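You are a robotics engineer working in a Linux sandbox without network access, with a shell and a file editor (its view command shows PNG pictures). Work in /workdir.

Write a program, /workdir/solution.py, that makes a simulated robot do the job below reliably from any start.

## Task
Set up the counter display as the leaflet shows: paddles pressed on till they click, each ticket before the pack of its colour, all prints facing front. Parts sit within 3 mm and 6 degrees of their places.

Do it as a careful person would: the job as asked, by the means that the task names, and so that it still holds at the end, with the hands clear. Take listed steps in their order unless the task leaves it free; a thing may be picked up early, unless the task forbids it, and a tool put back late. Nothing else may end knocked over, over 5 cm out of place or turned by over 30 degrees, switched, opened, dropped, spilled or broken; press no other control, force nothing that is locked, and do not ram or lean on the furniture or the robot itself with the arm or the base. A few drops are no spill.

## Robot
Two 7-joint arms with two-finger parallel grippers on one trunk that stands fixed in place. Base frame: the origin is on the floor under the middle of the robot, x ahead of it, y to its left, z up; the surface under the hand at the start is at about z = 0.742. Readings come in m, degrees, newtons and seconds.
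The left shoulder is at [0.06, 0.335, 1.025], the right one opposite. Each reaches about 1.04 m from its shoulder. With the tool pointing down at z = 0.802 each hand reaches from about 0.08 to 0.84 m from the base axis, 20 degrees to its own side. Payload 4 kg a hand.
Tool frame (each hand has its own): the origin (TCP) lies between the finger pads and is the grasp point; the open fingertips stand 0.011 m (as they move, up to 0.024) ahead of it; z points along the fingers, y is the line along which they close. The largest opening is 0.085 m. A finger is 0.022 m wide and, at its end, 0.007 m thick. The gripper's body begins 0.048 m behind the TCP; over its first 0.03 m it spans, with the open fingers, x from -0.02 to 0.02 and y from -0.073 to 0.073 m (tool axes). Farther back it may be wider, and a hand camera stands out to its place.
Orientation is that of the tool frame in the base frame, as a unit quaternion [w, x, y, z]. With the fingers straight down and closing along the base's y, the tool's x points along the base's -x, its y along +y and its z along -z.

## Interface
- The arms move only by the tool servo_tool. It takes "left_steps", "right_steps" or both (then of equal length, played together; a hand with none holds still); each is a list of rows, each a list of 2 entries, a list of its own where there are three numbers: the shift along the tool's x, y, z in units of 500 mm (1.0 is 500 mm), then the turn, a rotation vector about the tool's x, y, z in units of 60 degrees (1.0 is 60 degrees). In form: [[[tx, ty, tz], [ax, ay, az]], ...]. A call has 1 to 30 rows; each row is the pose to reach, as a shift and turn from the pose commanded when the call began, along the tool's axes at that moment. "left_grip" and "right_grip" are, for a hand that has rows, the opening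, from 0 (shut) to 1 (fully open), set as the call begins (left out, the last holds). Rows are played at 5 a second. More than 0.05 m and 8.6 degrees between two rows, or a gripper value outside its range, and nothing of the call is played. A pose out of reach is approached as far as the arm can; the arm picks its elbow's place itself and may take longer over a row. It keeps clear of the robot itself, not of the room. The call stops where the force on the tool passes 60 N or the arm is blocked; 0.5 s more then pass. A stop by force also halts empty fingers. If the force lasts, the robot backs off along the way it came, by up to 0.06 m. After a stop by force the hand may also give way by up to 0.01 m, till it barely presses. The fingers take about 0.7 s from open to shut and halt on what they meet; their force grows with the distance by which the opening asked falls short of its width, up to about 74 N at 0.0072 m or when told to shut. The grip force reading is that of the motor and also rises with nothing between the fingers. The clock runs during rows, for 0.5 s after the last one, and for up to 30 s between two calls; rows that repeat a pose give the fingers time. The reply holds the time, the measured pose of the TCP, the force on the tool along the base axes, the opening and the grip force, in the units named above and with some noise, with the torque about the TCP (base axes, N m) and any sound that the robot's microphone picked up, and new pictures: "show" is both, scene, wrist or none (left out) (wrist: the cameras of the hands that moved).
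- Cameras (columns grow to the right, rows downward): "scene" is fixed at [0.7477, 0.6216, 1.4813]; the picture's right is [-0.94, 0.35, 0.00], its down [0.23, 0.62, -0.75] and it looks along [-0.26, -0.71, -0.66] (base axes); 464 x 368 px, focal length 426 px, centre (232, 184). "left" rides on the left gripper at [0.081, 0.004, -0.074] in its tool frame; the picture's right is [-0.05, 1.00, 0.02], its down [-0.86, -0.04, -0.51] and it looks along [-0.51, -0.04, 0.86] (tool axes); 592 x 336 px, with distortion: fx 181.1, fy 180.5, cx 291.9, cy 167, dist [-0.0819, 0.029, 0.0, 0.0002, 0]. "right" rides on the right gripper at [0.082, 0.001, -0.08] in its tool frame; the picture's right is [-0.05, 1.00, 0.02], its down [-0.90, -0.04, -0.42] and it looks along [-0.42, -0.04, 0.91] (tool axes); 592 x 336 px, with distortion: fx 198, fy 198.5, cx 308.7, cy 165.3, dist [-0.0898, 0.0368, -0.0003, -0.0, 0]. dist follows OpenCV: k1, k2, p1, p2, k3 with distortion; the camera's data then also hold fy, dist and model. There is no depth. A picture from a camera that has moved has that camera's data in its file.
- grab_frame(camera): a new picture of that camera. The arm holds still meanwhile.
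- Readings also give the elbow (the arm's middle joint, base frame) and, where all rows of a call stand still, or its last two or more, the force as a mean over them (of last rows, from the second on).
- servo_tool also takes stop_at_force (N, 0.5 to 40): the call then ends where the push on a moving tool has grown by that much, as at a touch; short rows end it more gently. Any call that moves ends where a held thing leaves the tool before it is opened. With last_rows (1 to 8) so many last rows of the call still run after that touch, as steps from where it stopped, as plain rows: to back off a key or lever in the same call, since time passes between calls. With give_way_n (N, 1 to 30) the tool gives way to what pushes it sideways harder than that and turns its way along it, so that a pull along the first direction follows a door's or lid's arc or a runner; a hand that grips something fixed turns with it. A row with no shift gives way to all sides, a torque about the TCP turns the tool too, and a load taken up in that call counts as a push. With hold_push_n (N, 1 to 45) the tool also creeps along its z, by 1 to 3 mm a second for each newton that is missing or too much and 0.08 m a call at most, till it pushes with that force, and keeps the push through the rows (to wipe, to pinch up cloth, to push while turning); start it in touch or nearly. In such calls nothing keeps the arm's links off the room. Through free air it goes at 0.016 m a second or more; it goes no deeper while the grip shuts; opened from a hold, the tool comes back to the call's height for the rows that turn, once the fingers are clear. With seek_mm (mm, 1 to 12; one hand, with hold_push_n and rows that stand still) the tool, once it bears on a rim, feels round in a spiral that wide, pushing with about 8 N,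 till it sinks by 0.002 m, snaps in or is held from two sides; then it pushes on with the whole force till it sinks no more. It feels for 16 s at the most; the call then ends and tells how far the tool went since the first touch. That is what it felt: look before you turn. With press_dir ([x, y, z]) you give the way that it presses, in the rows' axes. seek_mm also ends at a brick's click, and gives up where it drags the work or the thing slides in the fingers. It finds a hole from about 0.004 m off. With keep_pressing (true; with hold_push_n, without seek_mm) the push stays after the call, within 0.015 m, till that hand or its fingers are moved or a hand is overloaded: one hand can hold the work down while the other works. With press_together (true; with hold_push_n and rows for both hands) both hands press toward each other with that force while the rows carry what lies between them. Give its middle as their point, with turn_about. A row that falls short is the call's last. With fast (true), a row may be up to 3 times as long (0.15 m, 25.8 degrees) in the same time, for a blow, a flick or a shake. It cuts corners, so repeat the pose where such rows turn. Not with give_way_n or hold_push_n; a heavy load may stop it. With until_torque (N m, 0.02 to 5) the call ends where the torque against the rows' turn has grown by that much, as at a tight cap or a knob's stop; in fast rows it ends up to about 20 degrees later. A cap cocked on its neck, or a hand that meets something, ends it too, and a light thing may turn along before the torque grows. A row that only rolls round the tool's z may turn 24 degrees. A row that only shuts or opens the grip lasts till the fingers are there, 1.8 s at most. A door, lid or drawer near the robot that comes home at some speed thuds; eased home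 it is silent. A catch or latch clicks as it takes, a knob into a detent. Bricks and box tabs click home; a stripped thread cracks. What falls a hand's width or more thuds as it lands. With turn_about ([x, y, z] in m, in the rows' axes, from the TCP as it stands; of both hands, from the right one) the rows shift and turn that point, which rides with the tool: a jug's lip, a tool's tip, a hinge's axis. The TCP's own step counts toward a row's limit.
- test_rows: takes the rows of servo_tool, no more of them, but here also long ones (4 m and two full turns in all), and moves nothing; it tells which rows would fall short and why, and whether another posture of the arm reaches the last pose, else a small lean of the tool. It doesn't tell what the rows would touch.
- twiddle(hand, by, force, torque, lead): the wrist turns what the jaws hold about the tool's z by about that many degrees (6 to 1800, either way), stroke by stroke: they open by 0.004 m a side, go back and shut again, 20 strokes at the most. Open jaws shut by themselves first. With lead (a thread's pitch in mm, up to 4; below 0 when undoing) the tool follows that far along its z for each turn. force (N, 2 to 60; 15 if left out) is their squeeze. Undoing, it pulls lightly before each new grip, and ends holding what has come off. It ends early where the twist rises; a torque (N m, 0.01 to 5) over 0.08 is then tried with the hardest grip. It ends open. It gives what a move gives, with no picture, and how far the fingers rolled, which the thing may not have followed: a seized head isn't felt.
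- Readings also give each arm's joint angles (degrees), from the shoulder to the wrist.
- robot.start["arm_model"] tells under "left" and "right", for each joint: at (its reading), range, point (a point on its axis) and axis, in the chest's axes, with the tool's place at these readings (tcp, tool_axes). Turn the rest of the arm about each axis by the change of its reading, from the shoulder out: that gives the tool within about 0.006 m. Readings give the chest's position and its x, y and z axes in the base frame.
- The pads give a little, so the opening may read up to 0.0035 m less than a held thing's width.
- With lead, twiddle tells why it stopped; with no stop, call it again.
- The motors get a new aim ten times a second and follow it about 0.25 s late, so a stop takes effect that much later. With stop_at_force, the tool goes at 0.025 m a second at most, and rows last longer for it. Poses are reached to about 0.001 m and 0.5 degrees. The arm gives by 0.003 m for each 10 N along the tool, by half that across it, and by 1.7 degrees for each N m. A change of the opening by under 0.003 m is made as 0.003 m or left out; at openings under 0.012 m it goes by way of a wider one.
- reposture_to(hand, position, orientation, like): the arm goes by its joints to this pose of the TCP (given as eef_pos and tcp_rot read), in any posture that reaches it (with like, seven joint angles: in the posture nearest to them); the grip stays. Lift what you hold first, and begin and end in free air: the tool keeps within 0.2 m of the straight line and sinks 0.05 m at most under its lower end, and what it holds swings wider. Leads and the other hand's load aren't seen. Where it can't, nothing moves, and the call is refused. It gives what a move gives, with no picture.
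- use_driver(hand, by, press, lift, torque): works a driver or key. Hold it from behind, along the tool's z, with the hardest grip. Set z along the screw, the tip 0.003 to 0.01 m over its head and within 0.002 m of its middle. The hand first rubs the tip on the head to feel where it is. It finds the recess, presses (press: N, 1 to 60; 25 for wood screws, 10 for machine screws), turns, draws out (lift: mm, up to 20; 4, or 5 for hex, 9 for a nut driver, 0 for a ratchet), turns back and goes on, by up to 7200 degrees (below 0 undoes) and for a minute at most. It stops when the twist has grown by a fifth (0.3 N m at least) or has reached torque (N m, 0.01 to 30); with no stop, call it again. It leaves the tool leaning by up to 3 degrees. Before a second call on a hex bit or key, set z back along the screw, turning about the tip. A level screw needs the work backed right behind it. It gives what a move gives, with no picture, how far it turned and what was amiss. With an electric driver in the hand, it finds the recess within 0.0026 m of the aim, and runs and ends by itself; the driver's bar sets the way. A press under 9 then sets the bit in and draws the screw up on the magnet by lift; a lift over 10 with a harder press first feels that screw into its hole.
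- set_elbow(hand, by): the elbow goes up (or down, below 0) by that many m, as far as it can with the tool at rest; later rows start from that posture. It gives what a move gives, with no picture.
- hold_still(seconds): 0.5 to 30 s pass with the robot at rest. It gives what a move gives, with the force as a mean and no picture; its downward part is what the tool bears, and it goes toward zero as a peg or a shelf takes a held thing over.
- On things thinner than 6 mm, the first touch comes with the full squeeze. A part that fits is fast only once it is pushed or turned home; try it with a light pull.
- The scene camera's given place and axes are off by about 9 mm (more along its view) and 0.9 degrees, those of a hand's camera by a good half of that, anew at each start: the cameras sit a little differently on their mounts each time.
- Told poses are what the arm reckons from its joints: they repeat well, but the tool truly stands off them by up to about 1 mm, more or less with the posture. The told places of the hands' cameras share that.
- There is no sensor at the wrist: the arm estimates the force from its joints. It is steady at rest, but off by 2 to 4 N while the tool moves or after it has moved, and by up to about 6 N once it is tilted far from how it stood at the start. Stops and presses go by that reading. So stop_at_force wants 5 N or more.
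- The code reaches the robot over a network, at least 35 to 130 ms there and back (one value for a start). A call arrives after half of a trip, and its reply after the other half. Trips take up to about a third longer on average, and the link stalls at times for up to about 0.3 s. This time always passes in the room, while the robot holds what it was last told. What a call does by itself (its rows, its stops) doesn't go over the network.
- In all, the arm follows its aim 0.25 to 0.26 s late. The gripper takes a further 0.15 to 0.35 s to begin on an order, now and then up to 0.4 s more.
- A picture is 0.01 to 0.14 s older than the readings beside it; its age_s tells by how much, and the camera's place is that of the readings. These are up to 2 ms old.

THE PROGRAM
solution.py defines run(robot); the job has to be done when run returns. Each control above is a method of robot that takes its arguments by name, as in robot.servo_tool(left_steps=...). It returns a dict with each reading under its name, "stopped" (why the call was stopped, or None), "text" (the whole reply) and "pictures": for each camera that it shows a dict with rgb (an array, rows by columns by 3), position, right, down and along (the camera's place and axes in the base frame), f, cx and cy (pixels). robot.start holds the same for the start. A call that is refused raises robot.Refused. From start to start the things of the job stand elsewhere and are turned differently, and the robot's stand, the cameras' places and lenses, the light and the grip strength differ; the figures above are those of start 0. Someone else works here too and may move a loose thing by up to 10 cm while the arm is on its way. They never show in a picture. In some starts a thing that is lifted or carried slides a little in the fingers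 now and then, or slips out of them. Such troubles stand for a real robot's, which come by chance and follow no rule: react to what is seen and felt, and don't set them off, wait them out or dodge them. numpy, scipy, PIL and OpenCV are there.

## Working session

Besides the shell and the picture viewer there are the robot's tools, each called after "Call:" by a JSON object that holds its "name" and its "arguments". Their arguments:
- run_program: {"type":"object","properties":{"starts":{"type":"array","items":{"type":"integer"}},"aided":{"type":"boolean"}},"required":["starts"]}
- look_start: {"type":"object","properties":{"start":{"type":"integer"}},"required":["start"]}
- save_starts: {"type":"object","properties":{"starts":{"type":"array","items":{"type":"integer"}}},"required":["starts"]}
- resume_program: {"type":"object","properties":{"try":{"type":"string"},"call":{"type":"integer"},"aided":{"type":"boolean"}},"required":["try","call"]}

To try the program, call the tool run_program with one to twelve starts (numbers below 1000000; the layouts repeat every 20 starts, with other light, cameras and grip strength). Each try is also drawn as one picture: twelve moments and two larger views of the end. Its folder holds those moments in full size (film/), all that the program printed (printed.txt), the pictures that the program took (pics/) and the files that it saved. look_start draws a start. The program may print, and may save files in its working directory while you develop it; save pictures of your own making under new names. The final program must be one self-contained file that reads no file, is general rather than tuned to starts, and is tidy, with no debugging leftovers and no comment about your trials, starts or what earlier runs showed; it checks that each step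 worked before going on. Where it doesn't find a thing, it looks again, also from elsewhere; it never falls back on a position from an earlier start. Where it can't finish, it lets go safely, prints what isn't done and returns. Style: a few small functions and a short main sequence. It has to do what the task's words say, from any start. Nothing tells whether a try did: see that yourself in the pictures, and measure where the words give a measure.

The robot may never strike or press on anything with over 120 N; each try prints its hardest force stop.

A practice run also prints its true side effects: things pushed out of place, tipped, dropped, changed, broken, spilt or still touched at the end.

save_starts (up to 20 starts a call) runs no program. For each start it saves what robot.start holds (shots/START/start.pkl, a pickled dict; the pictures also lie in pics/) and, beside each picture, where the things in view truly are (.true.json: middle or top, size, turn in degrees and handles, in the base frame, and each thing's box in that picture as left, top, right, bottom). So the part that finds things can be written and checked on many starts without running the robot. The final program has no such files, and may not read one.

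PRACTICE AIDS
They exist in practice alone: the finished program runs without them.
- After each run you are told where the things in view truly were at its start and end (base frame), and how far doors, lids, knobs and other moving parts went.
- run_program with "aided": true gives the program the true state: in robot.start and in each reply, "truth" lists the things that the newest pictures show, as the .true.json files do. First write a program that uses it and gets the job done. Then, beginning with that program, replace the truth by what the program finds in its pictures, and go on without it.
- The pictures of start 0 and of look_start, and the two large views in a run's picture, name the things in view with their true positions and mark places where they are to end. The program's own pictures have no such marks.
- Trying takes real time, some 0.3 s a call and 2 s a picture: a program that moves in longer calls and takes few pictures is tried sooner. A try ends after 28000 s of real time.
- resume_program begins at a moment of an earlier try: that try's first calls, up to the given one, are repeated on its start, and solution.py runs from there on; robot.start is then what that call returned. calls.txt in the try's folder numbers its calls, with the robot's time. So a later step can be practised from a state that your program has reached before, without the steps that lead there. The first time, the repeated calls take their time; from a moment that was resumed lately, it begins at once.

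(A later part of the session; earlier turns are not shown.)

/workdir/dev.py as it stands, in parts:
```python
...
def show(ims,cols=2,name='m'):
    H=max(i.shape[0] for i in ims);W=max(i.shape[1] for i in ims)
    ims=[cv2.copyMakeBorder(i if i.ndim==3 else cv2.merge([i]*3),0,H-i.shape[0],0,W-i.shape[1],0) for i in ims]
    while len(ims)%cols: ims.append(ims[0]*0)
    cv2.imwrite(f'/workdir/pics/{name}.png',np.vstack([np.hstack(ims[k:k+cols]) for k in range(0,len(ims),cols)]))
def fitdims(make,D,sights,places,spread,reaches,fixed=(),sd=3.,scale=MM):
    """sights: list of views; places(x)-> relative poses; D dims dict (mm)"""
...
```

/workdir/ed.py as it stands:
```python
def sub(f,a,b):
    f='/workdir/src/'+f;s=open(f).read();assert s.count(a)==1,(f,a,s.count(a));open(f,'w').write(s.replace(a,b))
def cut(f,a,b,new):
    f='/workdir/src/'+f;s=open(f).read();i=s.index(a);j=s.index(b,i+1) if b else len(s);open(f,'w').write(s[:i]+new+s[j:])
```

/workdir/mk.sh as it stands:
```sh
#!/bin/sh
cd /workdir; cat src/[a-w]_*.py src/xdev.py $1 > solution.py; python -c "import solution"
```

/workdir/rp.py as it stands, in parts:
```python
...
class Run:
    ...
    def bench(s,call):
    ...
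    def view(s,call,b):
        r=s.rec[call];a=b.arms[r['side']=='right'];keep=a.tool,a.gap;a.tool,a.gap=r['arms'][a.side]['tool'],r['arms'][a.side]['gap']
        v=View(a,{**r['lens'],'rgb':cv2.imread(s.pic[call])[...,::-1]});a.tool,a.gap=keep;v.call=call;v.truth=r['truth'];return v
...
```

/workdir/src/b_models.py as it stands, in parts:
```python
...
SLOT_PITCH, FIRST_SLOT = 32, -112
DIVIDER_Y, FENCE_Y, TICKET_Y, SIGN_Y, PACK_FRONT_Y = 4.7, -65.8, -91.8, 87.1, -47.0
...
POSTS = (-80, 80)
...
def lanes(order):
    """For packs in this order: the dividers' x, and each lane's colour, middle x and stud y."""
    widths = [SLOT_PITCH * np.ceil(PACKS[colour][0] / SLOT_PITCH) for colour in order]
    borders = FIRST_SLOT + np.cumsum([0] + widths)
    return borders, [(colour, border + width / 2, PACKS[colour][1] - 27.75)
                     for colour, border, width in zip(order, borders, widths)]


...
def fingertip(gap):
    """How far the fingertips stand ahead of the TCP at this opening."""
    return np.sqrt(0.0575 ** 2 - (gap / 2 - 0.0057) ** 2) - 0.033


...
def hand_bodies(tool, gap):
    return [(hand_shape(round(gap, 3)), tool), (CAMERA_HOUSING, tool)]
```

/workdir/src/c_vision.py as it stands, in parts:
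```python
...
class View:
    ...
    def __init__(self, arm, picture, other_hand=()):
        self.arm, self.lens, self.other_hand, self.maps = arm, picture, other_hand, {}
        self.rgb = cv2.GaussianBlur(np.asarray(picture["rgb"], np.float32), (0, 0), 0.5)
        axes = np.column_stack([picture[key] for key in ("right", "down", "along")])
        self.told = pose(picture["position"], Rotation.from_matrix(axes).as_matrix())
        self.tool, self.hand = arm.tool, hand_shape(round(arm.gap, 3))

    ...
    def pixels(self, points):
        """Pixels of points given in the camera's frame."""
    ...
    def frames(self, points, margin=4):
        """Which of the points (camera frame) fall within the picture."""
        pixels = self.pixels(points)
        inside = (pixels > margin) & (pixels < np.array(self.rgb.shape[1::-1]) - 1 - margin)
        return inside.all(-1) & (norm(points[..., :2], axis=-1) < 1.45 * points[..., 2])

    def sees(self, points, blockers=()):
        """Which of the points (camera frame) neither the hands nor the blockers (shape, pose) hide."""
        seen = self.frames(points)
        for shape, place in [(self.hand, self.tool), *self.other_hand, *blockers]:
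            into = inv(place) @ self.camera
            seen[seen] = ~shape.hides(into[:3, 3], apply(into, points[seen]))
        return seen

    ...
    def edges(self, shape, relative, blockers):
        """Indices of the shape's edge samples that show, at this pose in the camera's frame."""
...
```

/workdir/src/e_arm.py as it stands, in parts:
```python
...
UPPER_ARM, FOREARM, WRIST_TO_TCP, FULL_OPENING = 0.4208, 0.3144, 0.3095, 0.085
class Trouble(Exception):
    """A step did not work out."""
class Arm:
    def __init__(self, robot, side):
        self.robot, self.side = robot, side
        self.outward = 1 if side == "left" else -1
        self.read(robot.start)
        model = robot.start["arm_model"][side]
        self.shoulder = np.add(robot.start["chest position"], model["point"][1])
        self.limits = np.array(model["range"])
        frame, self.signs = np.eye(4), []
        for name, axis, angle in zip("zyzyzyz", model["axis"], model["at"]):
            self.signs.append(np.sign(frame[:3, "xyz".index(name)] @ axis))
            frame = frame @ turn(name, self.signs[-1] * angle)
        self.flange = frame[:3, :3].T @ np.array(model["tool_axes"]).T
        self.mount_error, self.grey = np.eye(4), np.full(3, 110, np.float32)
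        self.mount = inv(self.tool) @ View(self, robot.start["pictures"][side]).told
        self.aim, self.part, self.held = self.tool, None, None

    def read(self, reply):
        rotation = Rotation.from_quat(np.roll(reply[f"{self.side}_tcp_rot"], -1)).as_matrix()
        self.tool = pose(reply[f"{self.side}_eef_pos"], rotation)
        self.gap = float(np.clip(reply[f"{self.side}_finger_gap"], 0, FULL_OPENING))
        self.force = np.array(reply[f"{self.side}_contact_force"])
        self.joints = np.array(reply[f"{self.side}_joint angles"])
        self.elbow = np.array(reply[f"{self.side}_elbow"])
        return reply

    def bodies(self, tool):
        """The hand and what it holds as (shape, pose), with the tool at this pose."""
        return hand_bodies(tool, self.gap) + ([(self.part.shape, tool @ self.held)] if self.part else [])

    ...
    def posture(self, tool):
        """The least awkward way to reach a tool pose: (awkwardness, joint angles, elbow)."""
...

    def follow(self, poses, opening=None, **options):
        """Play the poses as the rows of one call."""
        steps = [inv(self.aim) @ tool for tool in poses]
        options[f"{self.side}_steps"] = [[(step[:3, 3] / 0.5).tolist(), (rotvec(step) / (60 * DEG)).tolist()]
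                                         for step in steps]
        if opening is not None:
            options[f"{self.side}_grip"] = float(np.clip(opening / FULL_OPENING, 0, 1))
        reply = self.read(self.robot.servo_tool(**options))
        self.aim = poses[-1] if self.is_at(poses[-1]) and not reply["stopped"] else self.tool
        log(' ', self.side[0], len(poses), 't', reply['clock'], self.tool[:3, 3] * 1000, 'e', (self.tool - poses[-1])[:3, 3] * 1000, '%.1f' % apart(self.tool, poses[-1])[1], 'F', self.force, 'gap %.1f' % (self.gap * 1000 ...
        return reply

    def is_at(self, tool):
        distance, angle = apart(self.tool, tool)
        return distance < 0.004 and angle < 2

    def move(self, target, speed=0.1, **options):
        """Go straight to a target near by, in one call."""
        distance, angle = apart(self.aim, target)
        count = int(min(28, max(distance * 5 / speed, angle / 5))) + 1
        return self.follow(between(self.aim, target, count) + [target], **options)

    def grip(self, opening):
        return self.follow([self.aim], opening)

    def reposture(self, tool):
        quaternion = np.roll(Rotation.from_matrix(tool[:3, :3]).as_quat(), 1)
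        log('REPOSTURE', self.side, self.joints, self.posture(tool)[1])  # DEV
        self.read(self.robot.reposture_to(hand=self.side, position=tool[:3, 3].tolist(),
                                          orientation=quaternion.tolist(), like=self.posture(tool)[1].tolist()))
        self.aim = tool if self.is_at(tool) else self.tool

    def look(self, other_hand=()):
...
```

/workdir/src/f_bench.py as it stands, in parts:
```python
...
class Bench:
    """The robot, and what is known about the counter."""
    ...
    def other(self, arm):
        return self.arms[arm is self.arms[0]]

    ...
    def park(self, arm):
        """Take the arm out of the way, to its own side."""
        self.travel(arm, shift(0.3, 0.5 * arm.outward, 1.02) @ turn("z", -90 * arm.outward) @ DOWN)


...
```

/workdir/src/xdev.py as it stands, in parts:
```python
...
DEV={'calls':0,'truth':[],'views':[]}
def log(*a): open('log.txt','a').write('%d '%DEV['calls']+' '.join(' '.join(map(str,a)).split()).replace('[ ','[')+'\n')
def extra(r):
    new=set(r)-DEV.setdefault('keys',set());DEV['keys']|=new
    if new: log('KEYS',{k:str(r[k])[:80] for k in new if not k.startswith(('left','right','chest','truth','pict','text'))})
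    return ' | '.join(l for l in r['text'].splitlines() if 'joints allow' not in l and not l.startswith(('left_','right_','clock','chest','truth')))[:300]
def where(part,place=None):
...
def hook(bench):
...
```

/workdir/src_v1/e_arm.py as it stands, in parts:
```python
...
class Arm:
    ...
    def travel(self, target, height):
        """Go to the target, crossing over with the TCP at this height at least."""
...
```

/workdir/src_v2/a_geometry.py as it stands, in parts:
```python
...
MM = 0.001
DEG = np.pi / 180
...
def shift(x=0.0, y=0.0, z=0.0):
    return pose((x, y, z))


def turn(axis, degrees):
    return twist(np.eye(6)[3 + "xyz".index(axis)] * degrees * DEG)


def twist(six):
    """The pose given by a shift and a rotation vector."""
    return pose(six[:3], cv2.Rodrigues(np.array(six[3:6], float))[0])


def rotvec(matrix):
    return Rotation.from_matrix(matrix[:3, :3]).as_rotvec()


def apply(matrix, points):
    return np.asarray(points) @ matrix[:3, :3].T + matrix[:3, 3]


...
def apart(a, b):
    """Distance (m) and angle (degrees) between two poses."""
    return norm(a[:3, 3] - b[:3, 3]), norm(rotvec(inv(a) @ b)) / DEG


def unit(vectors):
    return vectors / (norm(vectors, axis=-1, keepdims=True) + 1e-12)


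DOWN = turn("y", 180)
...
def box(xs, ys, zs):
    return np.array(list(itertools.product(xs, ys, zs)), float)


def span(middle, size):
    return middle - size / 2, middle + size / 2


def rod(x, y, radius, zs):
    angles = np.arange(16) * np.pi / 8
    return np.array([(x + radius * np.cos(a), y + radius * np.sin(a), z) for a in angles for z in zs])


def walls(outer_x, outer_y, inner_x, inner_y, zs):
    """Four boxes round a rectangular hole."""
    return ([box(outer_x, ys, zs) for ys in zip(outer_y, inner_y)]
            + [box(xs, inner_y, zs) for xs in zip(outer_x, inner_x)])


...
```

View /workdir/pics/m.png

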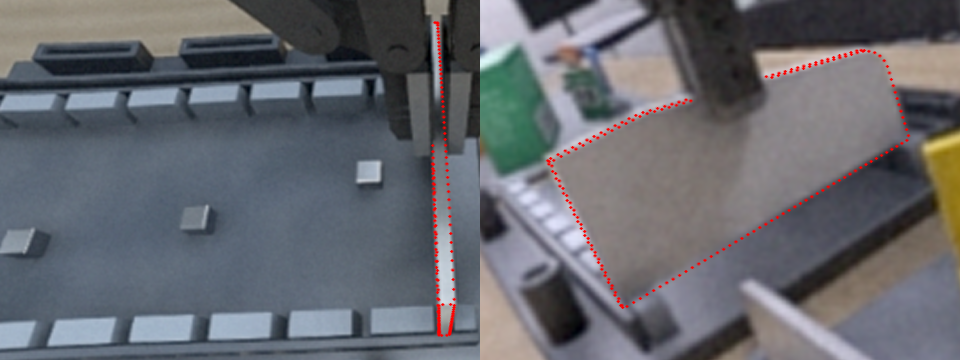

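```bash
cd /workdir && cat > t9.py <<'E'
from rp import *
ims=[]
C=[]
for name in ('010_start5','010_start2'):
    R=Run(name);b=R.bench(max(R.rec))
    for c in R.rec:
        r=R.rec[c];eye=apply(inv(b.base),r['lens']['position'])
        if c>400: continue
        for y in (66,-58):
          for x in (-80,-16,16,80):
            P=np.array([x,y,12])*b.scale;d=norm(eye-P)
            if d<.16: C.append((d,name,c,x,y,eye-P))
C.sort(key=lambda c:c[0]);used=[]
for y0 in(66,-58):
  n=0
  for d,name,c,x,y,e in C:
    if y!=y0 or any(y==yy and unit(e)@u>.9 for yy,u in used): continue
    R=Run(name);b=R.bench(max(R.rec));v=R.view(c,b);rel=inv(v.camera)@b.base;P=apply(rel,np.array([[x,y,12]])*b.scale)
    if not v.sees(P)[0] or not v.frames(P,25)[0]: continue
    used.append((y,unit(e)));q=v.pixels(P)[0];z=5;im=(255*(np.asarray(v.lens['rgb'])[...,::-1]/255)**.6).astype('u1')
    im=cv2.warpAffine(im,np.array([[z,0,180-q[0]*z],[0,z,150-q[1]*z]]),(360,300),flags=cv2.INTER_CUBIC)
    for p in (v.pixels(apply(rel,b.base_shape.points[v.edges(b.base_shape,rel,[])]))-q)*z+(180,150): cv2.circle(im,tuple(p.round().astype(int).tolist()),1,(0,0,255),-1)
    ims.append(np.ascontiguousarray(im[::-1,::-1]));print(name,c,x,y,e*1000);n+=1
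    if n==3: break
show(ims,3)
E
python t9.py
```

```text
010_start5 215 80 66 [ 28.03  19.42 124.28]
010_start5 182 80 66 [-32.9   19.71 124.68]
010_start2 360 -80 66 [ -5.5  -53.31 125.12]
010_start2 315 -16 -58 [  4.97 -92.24  36.53]
010_start2 239 80 -58 [ 33.28 -43.5   95.7 ]
010_start2 143 -16 -58 [-28.8  -42.11  97.89]
```

View /workdir/pics/m.png

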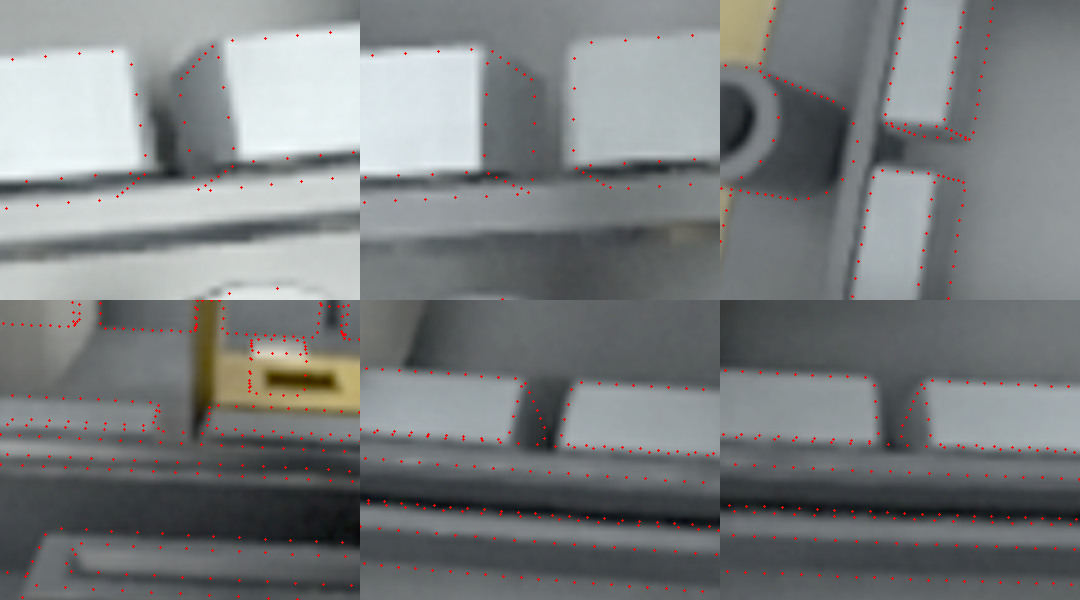

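```bash
cd /workdir && cat > t9.py <<'E'
from rp import *
def make(d):
    slots=[span(FIRST_SLOT+SLOT_PITCH*k,d.slot) for k in range(8)];teeth=np.r_[-d.tx,np.ravel(slots),d.tx].reshape(-1,2)
    s=[box((-134.5,134.5),(-99.7,99.7),(-9,0))]+[box(xs,ys,(0,d.th)) for xs in teeth for ys in((d.y0,d.y1),(d.y2,d.y3))]
    s+=[box((-d.wx,d.wx),(d.y4,d.y5),(0,d.wh))]
    s+=walls((-d.fx,d.fx),(d.f0,d.f3),(-d.fi,d.fi),(d.f1,d.f2),(0,d.fh))+[rod(x,SIGN_Y,8.85,(0,28.1)) for x in POSTS]
    for _,x,sy in lanes(('orange','green','blue'))[1]:
        s+=walls(span(x,55.6),span(TICKET_Y,11.9),span(x,49),span(TICKET_Y,5.8),(0,13.4))+[box(span(x,11.2),span(sy,11.2),(0,8.8))]
    return s
D=dict(slot=7.2,tx=124.6,th=15.4,y0=-58.6,y1=-48.8,y2=58.2,y3=68,wx=125,y4=69.5,y5=73,wh=12.5,fx=125.7,fi=121.2,f0=-72.3,f1=-69,f2=-62.6,f3=-59.5,fh=14.6)
for name in sys.argv[1:]:
    R=Run(name);cs=sorted(R.rec);first=[c for c in cs if R.rec[c]['parts']][0];b=R.bench(first);V=[R.view(c,b) for c in cs[:5]+cs[10:15]]
    for c in [c for c in cs if first<c<first+110][::3]:
        bb=R.bench(c);v=R.view(c,bb);o=bb.other(v.arm);v.block=bb.bodies()[1:]+hand_bodies(o.tool,o.gap)+[(a.part.shape,a.tool@a.held) for a in bb.arms if a.part]
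        if any(a.part for a in bb.arms): V.append(v)
    n=len(V);x,d,sh=fitdims(make,D,V,lambda x:[inv(v.camera)@b.base@twist(x[6*k:6*k+6]) for k,v in enumerate(V)],([.001]*3+[.003]*3)*n,(3,3,2,2,1.5,1.5),scale=b.scale)
E
(OMP_NUM_THREADS=1 python t9.py 010_start0 010_start5 & OMP_NUM_THREADS=1 python t9.py 010_start2 010_start9; wait)
```

```text
median 0.208 support 0.82
{'slot': 7.16, 'tx': 124.71, 'th': 15.42, 'y0': -58.68, 'y1': -48.77, 'y2': 58.15, 'y3': 68.06, 'wx': 126.4, 'y4': 69.66, 'y5': 72.47, 'wh': 7.55, 'fx': 125.94, 'fi': 121.28, 'f0': -71.78, 'f1': -69.02, 'f2': -62.65, 'f3': -58.98, 'fh': 14.57}
median 0.224 support 0.8
{'slot': 7.25, 'tx': 124.72, 'th': 15.35, 'y0': -58.67, 'y1': -48.83, 'y2': 58.18, 'y3': 68.04, 'wx': 126.13, 'y4': 68.3, 'y5': 72.06, 'wh': 9.83, 'fx': 125.79, 'fi': 121.27, 'f0': -71.63, 'f1': -69.21, 'f2': -62.45, 'f3': -58.77, 'fh': 14.5}
median 0.227 support 0.8
{'slot': 7.28, 'tx': 124.83, 'th': 15.47, 'y0': -58.68, 'y1': -48.81, 'y2': 58.03, 'y3': 67.89, 'wx': 126.08, 'y4': 68.76, 'y5': 71.71, 'wh': 8.71, 'fx': 125.72, 'fi': 121.19, 'f0': -71.79, 'f1': -69.09, 'f2': -62.46, 'f3': -58.47, 'fh': 14.6}
median 0.276 support 0.76
{'slot': 7.3, 'tx': 124.73, 'th': 15.34, 'y0': -58.76, 'y1': -48.84, 'y2': 58.22, 'y3': 68.14, 'wx': 125.58, 'y4': 68.85, 'y5': 72.36, 'wh': 11.55, 'fx': 126.01, 'fi': 121.54, 'f0': -71.71, 'f1': -69.19, 'f2': -62.35, 'f3': -58.74, 'fh': 14.49}
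```

```bash
cd /workdir && python - <<'E'
from ed import *
import re,glob
sub('e_arm.py','''        self.aim, self.part, self.held = self.tool, None, None
''','')
sub('e_arm.py','''        self.read(robot.start)
''','''        self.part, self.held, self.sounds = None, None, ""
        self.read(robot.start)
''')
sub('e_arm.py','''        self.force = np.array(reply[f"{self.side}_contact_force"])
''','''        self.grip_force = reply[f"{self.side}_grip_force"]
        self.sounds += str(reply.get("heard") or "")
''')
cut('e_arm.py','    def follow(self','    def is_at(','''    def follow(self, poses, **options):
        """Play the poses as the rows of one call; carry on if the load slips but stays in the hand."""
        steps = [inv(self.tool) @ tool for tool in poses]
        rows = [[(step[:3, 3] / 0.5).tolist(), (rotvec(step) / (60 * DEG)).tolist()] for step in steps]
        reply = self.read(self.robot.servo_tool(**{f"{self.side}_steps": rows}, **options))
        log(' ', self.side[0], len(poses), 't', reply['clock'], self.tool[:3, 3] * 1000, 'e', (self.tool - poses[-1])[:3, 3] * 1000, '%.1f' % apart(self.tool, poses[-1])[1], 'F', np.array(reply[self.side + '_contact_force']), 'gap %.1f' % (self.gap * 1000), reply[self.side + '_grip_force'], self.joints.round().astype(int), extra(reply))  # DEV
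        has_slipped = self.part and "left the tool" in (reply["stopped"] or "")
        if has_slipped or self.part and self.is_empty:
            self.read(self.robot.hold_still(seconds=1.5))
            log('SLIP', self.part.kind.name, 'gap %.1f' % (self.gap * 1000), self.grip_force, self.sounds[-12:])  # DEV
            if self.is_empty:
                self.lose_part()
        if has_slipped:
            return self.follow(poses[np.argmin([norm(tool - self.tool) for tool in poses]):], **options)
        return reply

    @property
    def is_empty(self):
        return self.gap < 0.001 or self.grip_force < 1.5

    def lose_part(self):
        part, self.part = self.part, None
        part.last_seen = self.tool[:3, 3]
        raise Trouble(f"the {part.kind.name} is not in the hand")

''')
sub('e_arm.py','''        return self.follow([self.aim], opening)''','''        return self.follow([self.tool], **{f"{self.side}_grip": float(np.clip(opening / FULL_OPENING, 0, 1))})''')
sub('e_arm.py','''        self.aim = tool if self.is_at(tool) else self.tool
''','')
for f in glob.glob('src/[a-w]_*.py'):
    s=open(f).read();open(f,'w').write(re.sub(r'\.aim\b','.tool',s))
E
cat > src/x5.py <<'E'

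def run(robot):
    b=Bench(robot);hook(b);T=[]
    for a in b.arms: b.park(a)
    T=b.robot.grab_frame(camera='scene')['truth']
    def at(arm,t,axis,depth):
        w=t['size'][axis];top=t['foot_top_z'][1]
        tool=min((shift(*t['centre'][:2],top-depth+fingertip(w))@turn('z',t['yaw']+90*(axis==0)+f)@DOWN for f in(0,180)),key=lambda x:arm.posture(x)[0])
        arm.grip(w+.016);b.travel(arm,tool);return w
    def one(arm,w,spare,sq):
        t0=arm.grip(w+spare*MM)['clock'];g0=arm.gap;r=arm.grip(w-sq*MM);a=(arm.gap,arm.grip_force);r2=arm.read(b.robot.hold_still(seconds=1.0))
        h=str(r.get('heard',''))+str(r2.get('heard',''))
        log('G sq %.1f: %.1fs %.1f/%.0f>%.1f/%.0f %s'%(sq,r['clock']-t0,(w-a[0])*1000,a[1],(w-arm.gap)*1000,arm.grip_force,h));return h
    sc=[t['size'][0]/240 for t in T if t['name']=='front fence'][0]
    arm=b.arms[1]
    for name,d in(('tea light pack',40),('night bulb pack',48),('cell pack',20)):
        t=[t for t in T if t['name']==name]
        if not t: continue
        at(arm,t[0],1,.024);w=d*sc;log('G',name,'%.1f'%(w*1000))
        for sq in (0,.3,.6,2.4,2.8,3.2,3.6,4,4.5,5,6,8):
            if 'crack' in one(arm,w,5,sq): break
        arm.grip(w+.016);arm.move(shift(z=.08)@arm.tool)
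    b.park(arm);arm=b.arms[0]
    t=[t for t in T if t['name']=='paddle' and t['tilt']==0][0];at(arm,t,0,.044);w=30*sc
    for spare in(5,16):
        log('G paddle spare',spare)
        for sq in (0,.3,.6,.9,1.2,1.5,1.8,2.1,2.4,2.8,3.2,4,8): one(arm,w,spare,sq)
E
./mk.sh src/x5.py
```

```text
(no output)
```

Call:
{"name": "run_program", "arguments": {"starts": [5,2,9], "aided": true}}

```text
start 5: the program ran to its end; ended at 267 s after 180 calls; force stops 0; side effects: display lights broken; display bulb broken; display paddle1 is still touched; picture: runs/011_start5/film.png
truly, at the start (base frame, m): divider middle [0.5, 0.331, 0.766], turned 88.0 degrees; divider middle [0.499, 0.291, 0.766], turned 88.0 degrees; divider middle [0.499, 0.261, 0.766], turned 88.0 degrees; divider middle [0.504, 0.19, 0.766], turned 79.0 degrees; cell pack middle [0.436, -0.402, 0.778], turned 70.0 degrees; orange ticket middle [0.326, -0.471, 0.76], turned 94.0 degrees; tea light pack middle [0.463, -0.316, 0.776], turned -75.0 degrees; green ticket middle [0.359, -0.296, 0.76], turned 81.0 degrees; night bulb pack middle [0.411, -0.482, 0.779], turned 87.0 degrees; blue ticket middle [0.351, -0.356, 0.76], turned 83.0 degrees; front fence middle [0.639, 0.226, 0.756], turned 88.0 degrees; header sign middle [0.553, -0.41, 0.816], turned -101.0 degrees; paddle middle [0.456, 0.162, 0.763], turned -82.0 degrees; paddle middle [0.524, 0.134, 0.763], turned -92.0 degrees; paddle middle [0.581, 0.144, 0.763], turned 41.0 degrees; divider board middle [0.544, 0.229, 0.74], turned -92.0 degrees
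truly, at the end (base frame, m): divider middle [0.5, 0.331, 0.766], turned 88.0 degrees; divider middle [0.499, 0.291, 0.766], turned 88.0 degrees; divider middle [0.499, 0.261, 0.766], turned 88.0 degrees; divider middle [0.507, 0.217, 0.75], turned -139.0 degrees; cell pack middle [0.436, -0.402, 0.778], turned 70.0 degrees; orange ticket middle [0.326, -0.471, 0.76], turned 94.0 degrees; tea light pack middle [0.464, -0.316, 0.776], turned -75.0 degrees; green ticket middle [0.359, -0.296, 0.76], turned 81.0 degrees; night bulb pack middle [0.411, -0.482, 0.779], turned 87.0 degrees; blue ticket middle [0.351, -0.356, 0.76], turned 83.0 degrees; front fence middle [0.639, 0.226, 0.756], turned 88.0 degrees; header sign middle [0.553, -0.41, 0.816], turned -101.0 degrees; paddle middle [0.455, 0.161, 0.763], turned -82.0 degrees; paddle middle [0.524, 0.134, 0.763], turned -92.0 degrees; paddle middle [0.581, 0.144, 0.763], turned 41.0 degrees; divider board middle [0.544, 0.229, 0.74], turned -92.0 degrees

start 2: the program ran to its end; ended at 324 s after 217 calls; force stops 0; side effects: display paddle3 is still touched; picture: runs/011_start2/film.png
truly, at the start (base frame, m): divider middle [0.605, 0.341, 0.769], turned 75.0 degrees; divider middle [0.616, 0.31, 0.769], turned 76.0 degrees; divider middle [0.606, 0.271, 0.769], turned 76.0 degrees; divider middle [0.596, 0.232, 0.769], turned 76.0 degrees; cell pack middle [0.55, -0.388, 0.781], turned -113.0 degrees; orange ticket middle [0.529, -0.275, 0.763], turned -123.0 degrees; tea light pack middle [0.61, -0.286, 0.779], turned -53.0 degrees; green ticket middle [0.478, -0.402, 0.763], turned -124.0 degrees; night bulb pack middle [0.515, -0.454, 0.783], turned -90.0 degrees;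 blue ticket middle [0.467, -0.355, 0.763], turned 78.0 degrees; front fence middle [0.741, 0.216, 0.759], turned 76.0 degrees; header sign middle [0.679, -0.435, 0.82], turned -127.0 degrees; paddle middle [0.55, 0.16, 0.756], turned -109.0 degrees; paddle middle [0.598, 0.172, 0.756], turned -56.0 degrees; paddle middle [0.659, 0.173, 0.766], turned 73.0 degrees; divider board middle [0.648, 0.24, 0.742], turned -104.0 degrees
truly, at the end (base frame, m): divider middle [0.605, 0.341, 0.769], turned 75.0 degrees; divider middle [0.616, 0.31, 0.769], turned 76.0 degrees; divider middle [0.606, 0.271, 0.769], turned 76.0 degrees; divider middle [0.596, 0.232, 0.769], turned 76.0 degrees; cell pack middle [0.55, -0.388, 0.781], turned -113.0 degrees; orange ticket middle [0.529, -0.275, 0.763], turned -123.0 degrees; tea light pack middle [0.61, -0.286, 0.779], turned -53.0 degrees; green ticket middle [0.478, -0.402, 0.763], turned -124.0 degrees; night bulb pack middle [0.514, -0.454, 0.783], turned -90.0 degrees; blue ticket middle [0.467, -0.355, 0.763], turned 78.0 degrees; front fence middle [0.741, 0.216, 0.759], turned 76.0 degrees; header sign middle [0.723, -0.495, 0.744], turned -142.0 degrees; paddle middle [0.55, 0.16, 0.756], turned -103.0 degrees; paddle middle [0.598, 0.172, 0.756], turned -54.0 degrees; paddle middle [0.659, 0.173, 0.766], turned 73.0 degrees; divider board middle [0.648, 0.24, 0.742], turned -104.0 degrees

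start 9: the program ran to its end; ended at 429 s after 217 calls; force stops 0; side effects: display paddle1 is still touched; picture: runs/011_start9/film.png
truly, at the start (base frame, m): divider middle [0.527, 0.346, 0.778], turned 63.0 degrees; divider middle [0.507, 0.289, 0.778], turned 62.0 degrees; divider middle [0.492, 0.277, 0.778], turned 63.0 degrees; divider middle [0.468, 0.264, 0.778], turned 56.0 degrees; cell pack middle [0.396, -0.358, 0.79], turned -180.0 degrees; orange ticket middle [0.337, -0.48, 0.772], turned 107.0 degrees; tea light pack middle [0.377, -0.273, 0.788], turned 18.0 degrees; green ticket middle [0.356, -0.391, 0.772], turned 106.0 degrees; night bulb pack middle [0.449, -0.442, 0.791], turned 65.0 degrees; blue ticket middle [0.305, -0.34, 0.772], turned 109.0 degrees; front fence middle [0.607, 0.197, 0.769], turned 63.0 degrees; header sign middle [0.519, -0.349, 0.827], turned -77.0 degrees; paddle middle [0.396, 0.199, 0.775], turned 156.0 degrees; paddle middle [0.459, 0.203, 0.775], turned -135.0 degrees; paddle middle [0.516, 0.162, 0.775], turned 121.0 degrees; divider board middle [0.525, 0.238, 0.753], turned -117.0 degrees
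truly, at the end (base frame, m): divider middle [0.528, 0.346, 0.778], turned 63.0 degrees; divider middle [0.507, 0.289, 0.778], turned 62.0 degrees; divider middle [0.492, 0.277, 0.778], turned 63.0 degrees; divider middle [0.468, 0.264, 0.778], turned 56.0 degrees; cell pack middle [0.396, -0.358, 0.79], turned -180.0 degrees; orange ticket middle [0.337, -0.48, 0.772], turned 107.0 degrees; tea light pack middle [0.442, -0.31, 0.788], turned 20.0 degrees; green ticket middle [0.356, -0.391, 0.772], turned 106.0 degrees; night bulb pack middle [0.45, -0.443, 0.791], turned 65.0 degrees; blue ticket middle [0.305, -0.34, 0.772], turned 109.0 degrees; front fence middle [0.607, 0.197, 0.769], turned 63.0 degrees; header sign middle [0.52, -0.35, 0.827], turned -77.0 degrees; paddle middle [0.396, 0.198, 0.775], turned 156.0 degrees; paddle middle [0.459, 0.203, 0.775], turned -135.0 degrees; paddle middle [0.516, 0.162, 0.775], turned 121.0 degrees; divider board middle [0.525, 0.238, 0.753], turned -117.0 degrees
```

```bash
cd /workdir && for s in 5 2 9; do echo; echo START $s; grep ' G ' runs/011_start$s/log.txt | cut -d' ' -f3- | sed 's/^sq //; s/^\([a-z]\)/@\1/' | tr '\n@' ';\n'; done
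```

```text
START 5

tea light pack 38.0;0.0: 1.1s -0.3/0>-0.3/0;0.3: 1.2s -0.3/0>-0.3/0;0.6: 1.0s 0.4/3>0.4/3;2.4: 1.1s 0.7/9>0.7/9;2.8: 1.2s 1.0/11>1.0/11;3.2: 1.2s 1.7/12>1.7/11;3.6: 1.9s 3.7/1>3.7/1 crack;
night bulb pack 45.6;0.0: 1.2s 0.1/1>0.1/1;0.3: 1.1s 0.1/0>0.1/1;0.6: 1.2s 0.1/0>0.1/1;2.4: 2.0s 2.4/0>2.4/0 crack;
cell pack 19.0;0.0: 1.2s -0.1/0>-0.1/0;0.3: 1.2s -0.1/4>-0.1/3;0.6: 1.1s -0.1/1>-0.1/1;2.4: 1.4s 0.2/19>0.2/19;2.8: 1.1s 0.2/20>0.2/20;3.2: 1.0s 0.2/26>0.2/26;3.6: 1.2s 0.2/27>0.2/27;4.0: 1.1s 0.2/33>0.2/33;4.5: 1.4s 0.2/34>0.2/34;5.0: 1.2s 0.2/41>0.2/41;6.0: 1.1s 0.2/54>0.2/55;8.0: 1.4s 0.2/50>0.2/49;
paddle spare 5;0.0: 1.1s 0.1/1>0.1/1;0.3: 1.2s 0.1/0>0.1/1;0.6: 1.0s 0.1/6>0.1/6;0.9: 1.1s 0.1/7>0.1/6;1.2: 1.2s 0.1/7>0.1/6;1.5: 1.4s 0.1/20>0.1/20;1.8: 1.3s 0.1/20>0.1/20;2.1: 1.4s 0.1/20>0.1/19;2.4: 1.1s 0.1/15>0.1/15;2.8: 1.4s 0.1/20>0.1/21;3.2: 1.2s 0.1/27>0.1/28;4.0: 1.3s -0.2/35>-0.2/35;8.0: 1.9s -0.2/69>-0.2/69;
paddle spare 16;0.0: 1.2s -0.2/3>-0.2/2;0.3: 1.1s -0.2/1>-0.2/1;0.6: 1.2s -0.2/4>-0.2/4;0.9: 1.1s -0.2/6>-0.2/6;1.2: 1.1s -0.2/7>-0.2/6;1.5: 1.4s -0.2/18>-0.2/18;1.8: 1.5s -0.2/18>-0.2/18;2.1: 1.4s -0.2/19>-0.2/19;2.4: 1.2s -0.2/15>-0.2/15;2.8: 1.1s -0.2/20>-0.2/20;3.2: 1.2s 0.1/25>0.1/26;4.0: 1.3s 0.1/34>0.1/34;8.0: 2.0s 0.1/70>0.1/69;
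START 2

tea light pack 38.7;0.0: 1.0s -0.5/0>-0.5/0;0.3: 1.0s 0.3/1>0.3/1;0.6: 1.0s 0.3/1>0.3/0;2.4: 1.4s 0.7/13>0.7/13;2.8: 1.2s 0.7/15>0.7/15;3.2: 1.2s 0.7/17>0.7/18;3.6: 1.6s 0.7/23>0.7/23;4.0: 1.4s 0.7/24>0.7/25;4.5: 1.2s 0.7/28>0.7/28;5.0: 1.4s 0.7/32>0.7/32;6.0: 2.1s 0.7/32>0.7/32;8.0: 1.8s 1.5/50>1.5/50;
night bulb pack 46.4;0.0: 1.0s 0.0/0>0.0/0;0.3: 1.3s 0.0/0>0.0/0;0.6: 1.2s 0.0/0>0.0/0;2.4: 1.4s 0.8/12>0.8/12;2.8: 1.0s 0.8/20>0.8/12;3.2: 1.2s 0.8/15>0.8/14;3.6: 1.2s 0.8/18>0.8/18;4.0: 1.2s 0.8/21>0.8/20;4.5: 1.4s 1.2/24>1.2/25;5.0: 1.7s 1.2/27>1.2/27;6.0: 1.7s 1.2/30>1.2/30;8.0: 2.1s 2.4/47>2.0/34;
cell pack 19.3;0.0: 1.2s 0.1/0>0.1/1;0.3: 1.2s 0.1/0>0.1/0;0.6: 1.2s 0.1/4>0.1/4;2.4: 1.4s 0.1/15>0.1/16;2.8: 1.3s 0.1/19>0.1/20;3.2: 1.2s 0.1/20>0.1/20;3.6: 1.2s 0.1/25>0.1/26;4.0: 1.4s 0.1/30>0.1/30;4.5: 1.2s 0.1/31>0.1/31;5.0: 1.2s 0.1/35>0.1/35;6.0: 1.4s 0.1/48>0.1/48;8.0: 1.8s 0.1/54>0.1/54;
paddle spare 5;0.0: 1.2s -0.2/0>-0.2/0;0.3: 1.2s 0.2/3>0.2/2;0.6: 1.2s 0.2/0>0.2/1;0.9: 1.2s 0.2/3>0.2/4;1.2: 1.0s 0.2/5>0.2/5;1.5: 1.0s 0.2/15>0.2/16;1.8: 1.4s 0.2/16>0.2/16;2.1: 1.4s 0.2/16>0.2/16;2.4: 1.2s 0.2/16>0.2/16;2.8: 1.2s 0.2/20>0.2/19;3.2: 1.4s 0.2/19>0.2/19;4.0: 1.2s 0.2/29>0.2/29;8.0: 1.3s 0.2/53>0.2/53;
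paddle spare 16;0.0: 1.2s 0.2/1>0.2/1;0.3: 1.2s 0.2/0>0.2/1;0.6: 1.2s 0.2/0>0.2/0;0.9: 1.2s 0.2/4>0.2/3;1.2: 1.1s 0.2/5>0.2/5;1.5: 1.4s 0.2/16>0.2/16;1.8: 1.4s 0.2/16>0.2/16;2.1: 1.2s 0.2/15>0.2/16;2.4: 1.2s 0.2/16>0.2/16;2.8: 1.4s 0.2/16>0.2/16;3.2: 1.4s 0.2/19>0.2/19;4.0: 1.4s 0.2/30>0.2/29;8.0: 2.0s 0.2/53>0.2/53;
START 9

tea light pack 37.0;0.0: 5.6s -7.9/0>-7.9/0;0.3: 5.5s -6.9/1>-6.9/0;0.6: 5.6s -6.7/0>-6.7/0;2.4: 5.6s -4.3/1>-4.3/0;2.8: 5.6s -3.1/0>-3.1/1;3.2: 5.6s -2.6/0>-2.1/0;3.6: 5.6s -1.9/0>-1.9/0;4.0: 5.6s -0.2/0>-0.2/0;4.5: 5.5s 0.3/0>0.3/0;5.0: 1.4s 1.5/0>1.5/0;6.0: 1.4s 2.7/0>2.7/0;8.0: 2.2s 4.1/0>4.1/0;
night bulb pack 44.4;0.0: 1.2s -0.5/0>-0.5/0;0.3: 1.4s 0.0/1>0.0/1;0.6: 1.1s 0.0/0>0.0/0;2.4: 1.4s 0.5/5>0.5/5;2.8: 1.1s 0.5/6>0.5/6;3.2: 1.3s 0.5/7>0.5/7;3.6: 1.2s 0.5/9>0.5/9;4.0: 1.2s 0.7/10>0.7/9;4.5: 1.4s 0.7/10>0.7/11;5.0: 1.3s 0.7/13>0.7/13;6.0: 2.0s 0.7/13>0.7/13;8.0: 1.8s 1.2/20>1.2/20;
cell pack 18.5;0.0: 1.1s -0.2/0>-0.2/0;0.3: 1.2s -0.2/2>-0.2/2;0.6: 1.1s 0.0/2>0.0/1;2.4: 5.6s 0.0/4>0.0/4;2.8: 1.1s 0.0/6>0.0/6;3.2: 5.5s 0.0/6>0.0/7;3.6: 5.6s 0.0/6>0.0/6;4.0: 1.5s 0.0/21>0.0/21;4.5: 1.6s 0.0/21>0.0/20;5.0: 1.7s 0.0/21>0.0/21;6.0: 1.7s 0.0/20>0.0/21;8.0: 1.2s 0.0/14>0.0/14;
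paddle spare 5;0.0: 2.0s 0.2/1>0.2/0;0.3: 1.1s 0.2/0>0.2/0;0.6: 1.2s 0.2/2>0.2/2;0.9: 1.1s 0.2/2>0.2/2;1.2: 1.1s 0.2/2>0.2/2;1.5: 5.6s 0.2/2>0.2/2;1.8: 5.6s 0.2/4>0.2/4;2.1: 5.5s 0.2/4>0.2/4;2.4: 1.0s 0.2/4>0.2/4;2.8: 5.6s 0.2/4>0.2/4;3.2: 1.1s 0.2/6>0.2/6;4.0: 1.8s 0.2/20>0.2/20;8.0: 1.9s 0.2/20>0.2/20;
paddle spare 16;0.0: 1.2s -0.3/0>-0.3/0;0.3: 1.2s 0.2/1>0.2/1;0.6: 1.1s 0.2/0>0.2/0;0.9: 1.2s 0.2/2>0.2/1;1.2: 1.2s 0.2/2>0.2/2;1.5: 5.5s 0.2/2>0.2/2;1.8: 5.6s 0.2/4>0.2/3;2.1: 5.6s 0.2/4>0.2/4;2.4: 5.5s 0.2/4>0.2/4;2.8: 5.6s 0.2/6>0.2/6;3.2: 5.5s 0.2/6>0.2/6;4.0: 1.8s 0.2/20>0.2/20;8.0: 1.8s 0.2/20>0.2/20;
```

```bash
cd /workdir
cat > src/x5.py <<'E'

def run(robot):
    b=Bench(robot);hook(b);T=[]
    for a in b.arms: b.park(a)
    T=b.robot.grab_frame(camera='scene')['truth'];sign=[t for t in T if t['name']=='header sign'][0]['centre']
    def at(arm,t,depth):
        w=t['size'][1];top=t['foot_top_z'][1]
        tool=min((shift(*t['centre'][:2],top-depth+fingertip(w))@turn('z',t['yaw']+f)@DOWN for f in(0,180)),key=lambda x:min(arm.posture(x)[0],50)-100*norm(apply(x,(.08,0,0))-sign))
        b.travel(arm,tool)
    def one(arm,w,spare,sq):
        t0=arm.grip(w+spare*MM)['clock'];home=arm.tool
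        r=arm.follow([shift(z=.0004*(k%2))@home for k in range(1,9)],right_grip=(w-sq*MM)/.085);a=(arm.gap,arm.grip_force)
        r2=arm.move(shift(z=.012)@home,.05);z=[t['foot_top_z'][0] for t in b.robot.grab_frame(camera='right')['truth'] if t['name']==name] if sq<1.6 else [z0]
        log('G sq %.1f: %.1f/%.1f>%.0f %s%s'%(sq,(w-a[0])*1000,a[1],arm.grip_force,'up%.0f'%((z[0]-z0)*1000) if sq<1.6 and z else '',arm.sounds));arm.move(home,.02,stop_at_force=6);h=arm.sounds;arm.sounds='';return h
    sc=[t['size'][0]/240 for t in T if t['name']=='front fence'][0]
    arm=b.arms[1]
    for name,d in(('tea light pack',40),('night bulb pack',48),('cell pack',20)):
        t=[t for t in T if t['name']==name]
        if not t: continue
        w=d*sc;arm.grip(w+.014);at(arm,t[0],-.03);t=[t for t in b.robot.grab_frame(camera='right')['truth'] if t['name']==name] or t
        at(arm,t[0],.028);log('G',name,'%.1f'%(w*1000));z0=t[0]['foot_top_z'][0]
        for sq in (.6,.9,1.2,1.5,1.8,2.1,2.4,2.8,3.2,3.6,4,5,6):
            if 'crack' in one(arm,w,5,sq): break
        arm.grip(w+.014);arm.move(shift(z=.08)@arm.tool)
E
./mk.sh src/x5.py
```

```text
(no output)
```

Call:
{"name": "run_program", "arguments": {"starts": [5,9,0], "aided": true}}

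```text
start 5: the program ran to its end; ended at 251 s after 166 calls; force stops 0; side effects: display lights broken; display bulb broken; picture: runs/012_start5/film.png
truly, at the start (base frame, m): divider middle [0.5, 0.331, 0.766], turned 88.0 degrees; divider middle [0.499, 0.291, 0.766], turned 88.0 degrees; divider middle [0.499, 0.261, 0.766], turned 88.0 degrees; divider middle [0.504, 0.19, 0.766], turned 79.0 degrees; cell pack middle [0.436, -0.402, 0.778], turned 70.0 degrees; orange ticket middle [0.326, -0.471, 0.76], turned 94.0 degrees; tea light pack middle [0.463, -0.316, 0.776], turned -75.0 degrees; green ticket middle [0.359, -0.296, 0.76], turned 81.0 degrees; night bulb pack middle [0.411, -0.482, 0.779], turned 87.0 degrees; blue ticket middle [0.351, -0.356, 0.76], turned 83.0 degrees; front fence middle [0.639, 0.226, 0.756], turned 88.0 degrees; header sign middle [0.553, -0.41, 0.816], turned -101.0 degrees; paddle middle [0.456, 0.162, 0.763], turned -82.0 degrees; paddle middle [0.524, 0.134, 0.763], turned -92.0 degrees; paddle middle [0.581, 0.144, 0.763], turned 41.0 degrees; divider board middle [0.544, 0.229, 0.74], turned -92.0 degrees
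truly, at the end (base frame, m): divider middle [0.5, 0.331, 0.766], turned 88.0 degrees; divider middle [0.499, 0.291, 0.766], turned 88.0 degrees; divider middle [0.499, 0.261, 0.766], turned 88.0 degrees; divider middle [0.504, 0.19, 0.766], turned 79.0 degrees; cell pack middle [0.435, -0.399, 0.778], turned 70.0 degrees; orange ticket middle [0.326, -0.471, 0.76], turned 94.0 degrees; tea light pack middle [0.464, -0.316, 0.776], turned -75.0 degrees; green ticket middle [0.359, -0.296, 0.76], turned 81.0 degrees; night bulb pack middle [0.412, -0.482, 0.779], turned 87.0 degrees; blue ticket middle [0.351, -0.356, 0.76], turned 83.0 degrees; front fence middle [0.639, 0.226, 0.756], turned 88.0 degrees; header sign middle [0.553, -0.41, 0.816], turned -101.0 degrees; paddle middle [0.456, 0.162, 0.763], turned -82.0 degrees; paddle middle [0.524, 0.134, 0.763], turned -92.0 degrees; paddle middle [0.581, 0.144, 0.763], turned 41.0 degrees; goods board middle [0.457, -0.392, 0.748], turned -101.0 degrees

start 9: the program ran to its end; ended at 358 s after 210 calls; force stops 0; side effects: none; picture: runs/012_start9/film.png
truly, at the start (base frame, m): divider middle [0.527, 0.346, 0.778], turned 63.0 degrees; divider middle [0.507, 0.289, 0.778], turned 62.0 degrees; divider middle [0.492, 0.277, 0.778], turned 63.0 degrees; divider middle [0.468, 0.264, 0.778], turned 56.0 degrees; cell pack middle [0.396, -0.358, 0.79], turned -180.0 degrees; orange ticket middle [0.337, -0.48, 0.772], turned 107.0 degrees; tea light pack middle [0.377, -0.273, 0.788], turned 18.0 degrees; green ticket middle [0.356, -0.391, 0.772], turned 106.0 degrees; night bulb pack middle [0.449, -0.442, 0.791], turned 65.0 degrees; blue ticket middle [0.305, -0.34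, 0.772], turned 109.0 degrees; front fence middle [0.607, 0.197, 0.769], turned 63.0 degrees; header sign middle [0.519, -0.349, 0.827], turned -77.0 degrees; paddle middle [0.396, 0.199, 0.775], turned 156.0 degrees; paddle middle [0.459, 0.203, 0.775], turned -135.0 degrees; paddle middle [0.516, 0.162, 0.775], turned 121.0 degrees; divider board middle [0.525, 0.238, 0.753], turned -117.0 degrees
truly, at the end (base frame, m): divider middle [0.527, 0.346, 0.778], turned 63.0 degrees; divider middle [0.507, 0.289, 0.778], turned 62.0 degrees; divider middle [0.492, 0.277, 0.778], turned 63.0 degrees; divider middle [0.468, 0.264, 0.778], turned 56.0 degrees; cell pack middle [0.398, -0.359, 0.79], turned -179.0 degrees; orange ticket middle [0.337, -0.48, 0.772], turned 107.0 degrees; tea light pack middle [0.378, -0.272, 0.788], turned 18.0 degrees; green ticket middle [0.356, -0.391, 0.772], turned 106.0 degrees; night bulb pack middle [0.452, -0.442, 0.791], turned 65.0 degrees; blue ticket middle [0.305, -0.34, 0.772], turned 109.0 degrees; front fence middle [0.607, 0.197, 0.769], turned 63.0 degrees; header sign middle [0.519, -0.349, 0.827], turned -77.0 degrees; paddle middle [0.396, 0.199, 0.775], turned 156.0 degrees; paddle middle [0.459, 0.203, 0.775], turned -135.0 degrees; paddle middle [0.516, 0.162, 0.775], turned 121.0 degrees; goods board middle [0.427, -0.371, 0.761], turned -77.0 degrees

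start 0: the program ran to its end; ended at 270 s after 170 calls; force stops 0; side effects: display lights broken; display bulb broken; picture: runs/012_start0/film.png
truly, at the start (base frame, m): divider middle [0.589, 0.237, 0.776], turned 65.0 degrees; divider middle [0.59, 0.207, 0.776], turned 68.0 degrees; divider middle [0.575, 0.17, 0.776], turned 68.0 degrees; divider middle [0.56, 0.132, 0.776], turned 68.0 degrees; cell pack middle [0.514, -0.48, 0.789], turned 143.0 degrees; orange ticket middle [0.364, -0.496, 0.771], turned 75.0 degrees; tea light pack middle [0.504, -0.375, 0.787], turned 48.0 degrees; green ticket middle [0.456, -0.351, 0.771], turned 85.0 degrees; night bulb pack middle [0.45, -0.546, 0.79], turned -176.0 degrees; blue ticket middle [0.407, -0.398, 0.771], turned 64.0 degrees; front fence middle [0.7, 0.098, 0.767], turned 68.0 degrees; header sign middle [0.594, -0.497, 0.827], turned -113.0 degrees; paddle middle [0.503, 0.09, 0.773], turned -92.0 degrees; paddle middle [0.547, 0.082, 0.773], turned -12.0 degrees; paddle middle [0.617, 0.046, 0.773], turned -53.0 degrees; divider board middle [0.612, 0.133, 0.751], turned -112.0 degrees
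truly, at the end (base frame, m): divider middle [0.589, 0.237, 0.776], turned 65.0 degrees; divider middle [0.59, 0.207, 0.776], turned 68.0 degrees; divider middle [0.575, 0.17, 0.776], turned 68.0 degrees; divider middle [0.56, 0.132, 0.776], turned 68.0 degrees; cell pack middle [0.514, -0.479, 0.789], turned 143.0 degrees; orange ticket middle [0.364, -0.496, 0.771], turned 75.0 degrees; tea light pack middle [0.504, -0.375, 0.787], turned 48.0 degrees; green ticket middle [0.456, -0.351, 0.771], turned 85.0 degrees; night bulb pack middle [0.45, -0.544, 0.79], turned -176.0 degrees; blue ticket middle [0.407, -0.398, 0.771], turned 64.0 degrees; front fence middle [0.7, 0.098, 0.767], turned 68.0 degrees; header sign middle [0.594, -0.497, 0.827], turned -113.0 degrees; paddle middle [0.503, 0.09, 0.773], turned -92.0 degrees; paddle middle [0.547, 0.082, 0.773], turned -12.0 degrees; paddle middle [0.617, 0.046, 0.773], turned -53.0 degrees; goods board middle [0.501, -0.458, 0.759], turned -113.0 degrees
```

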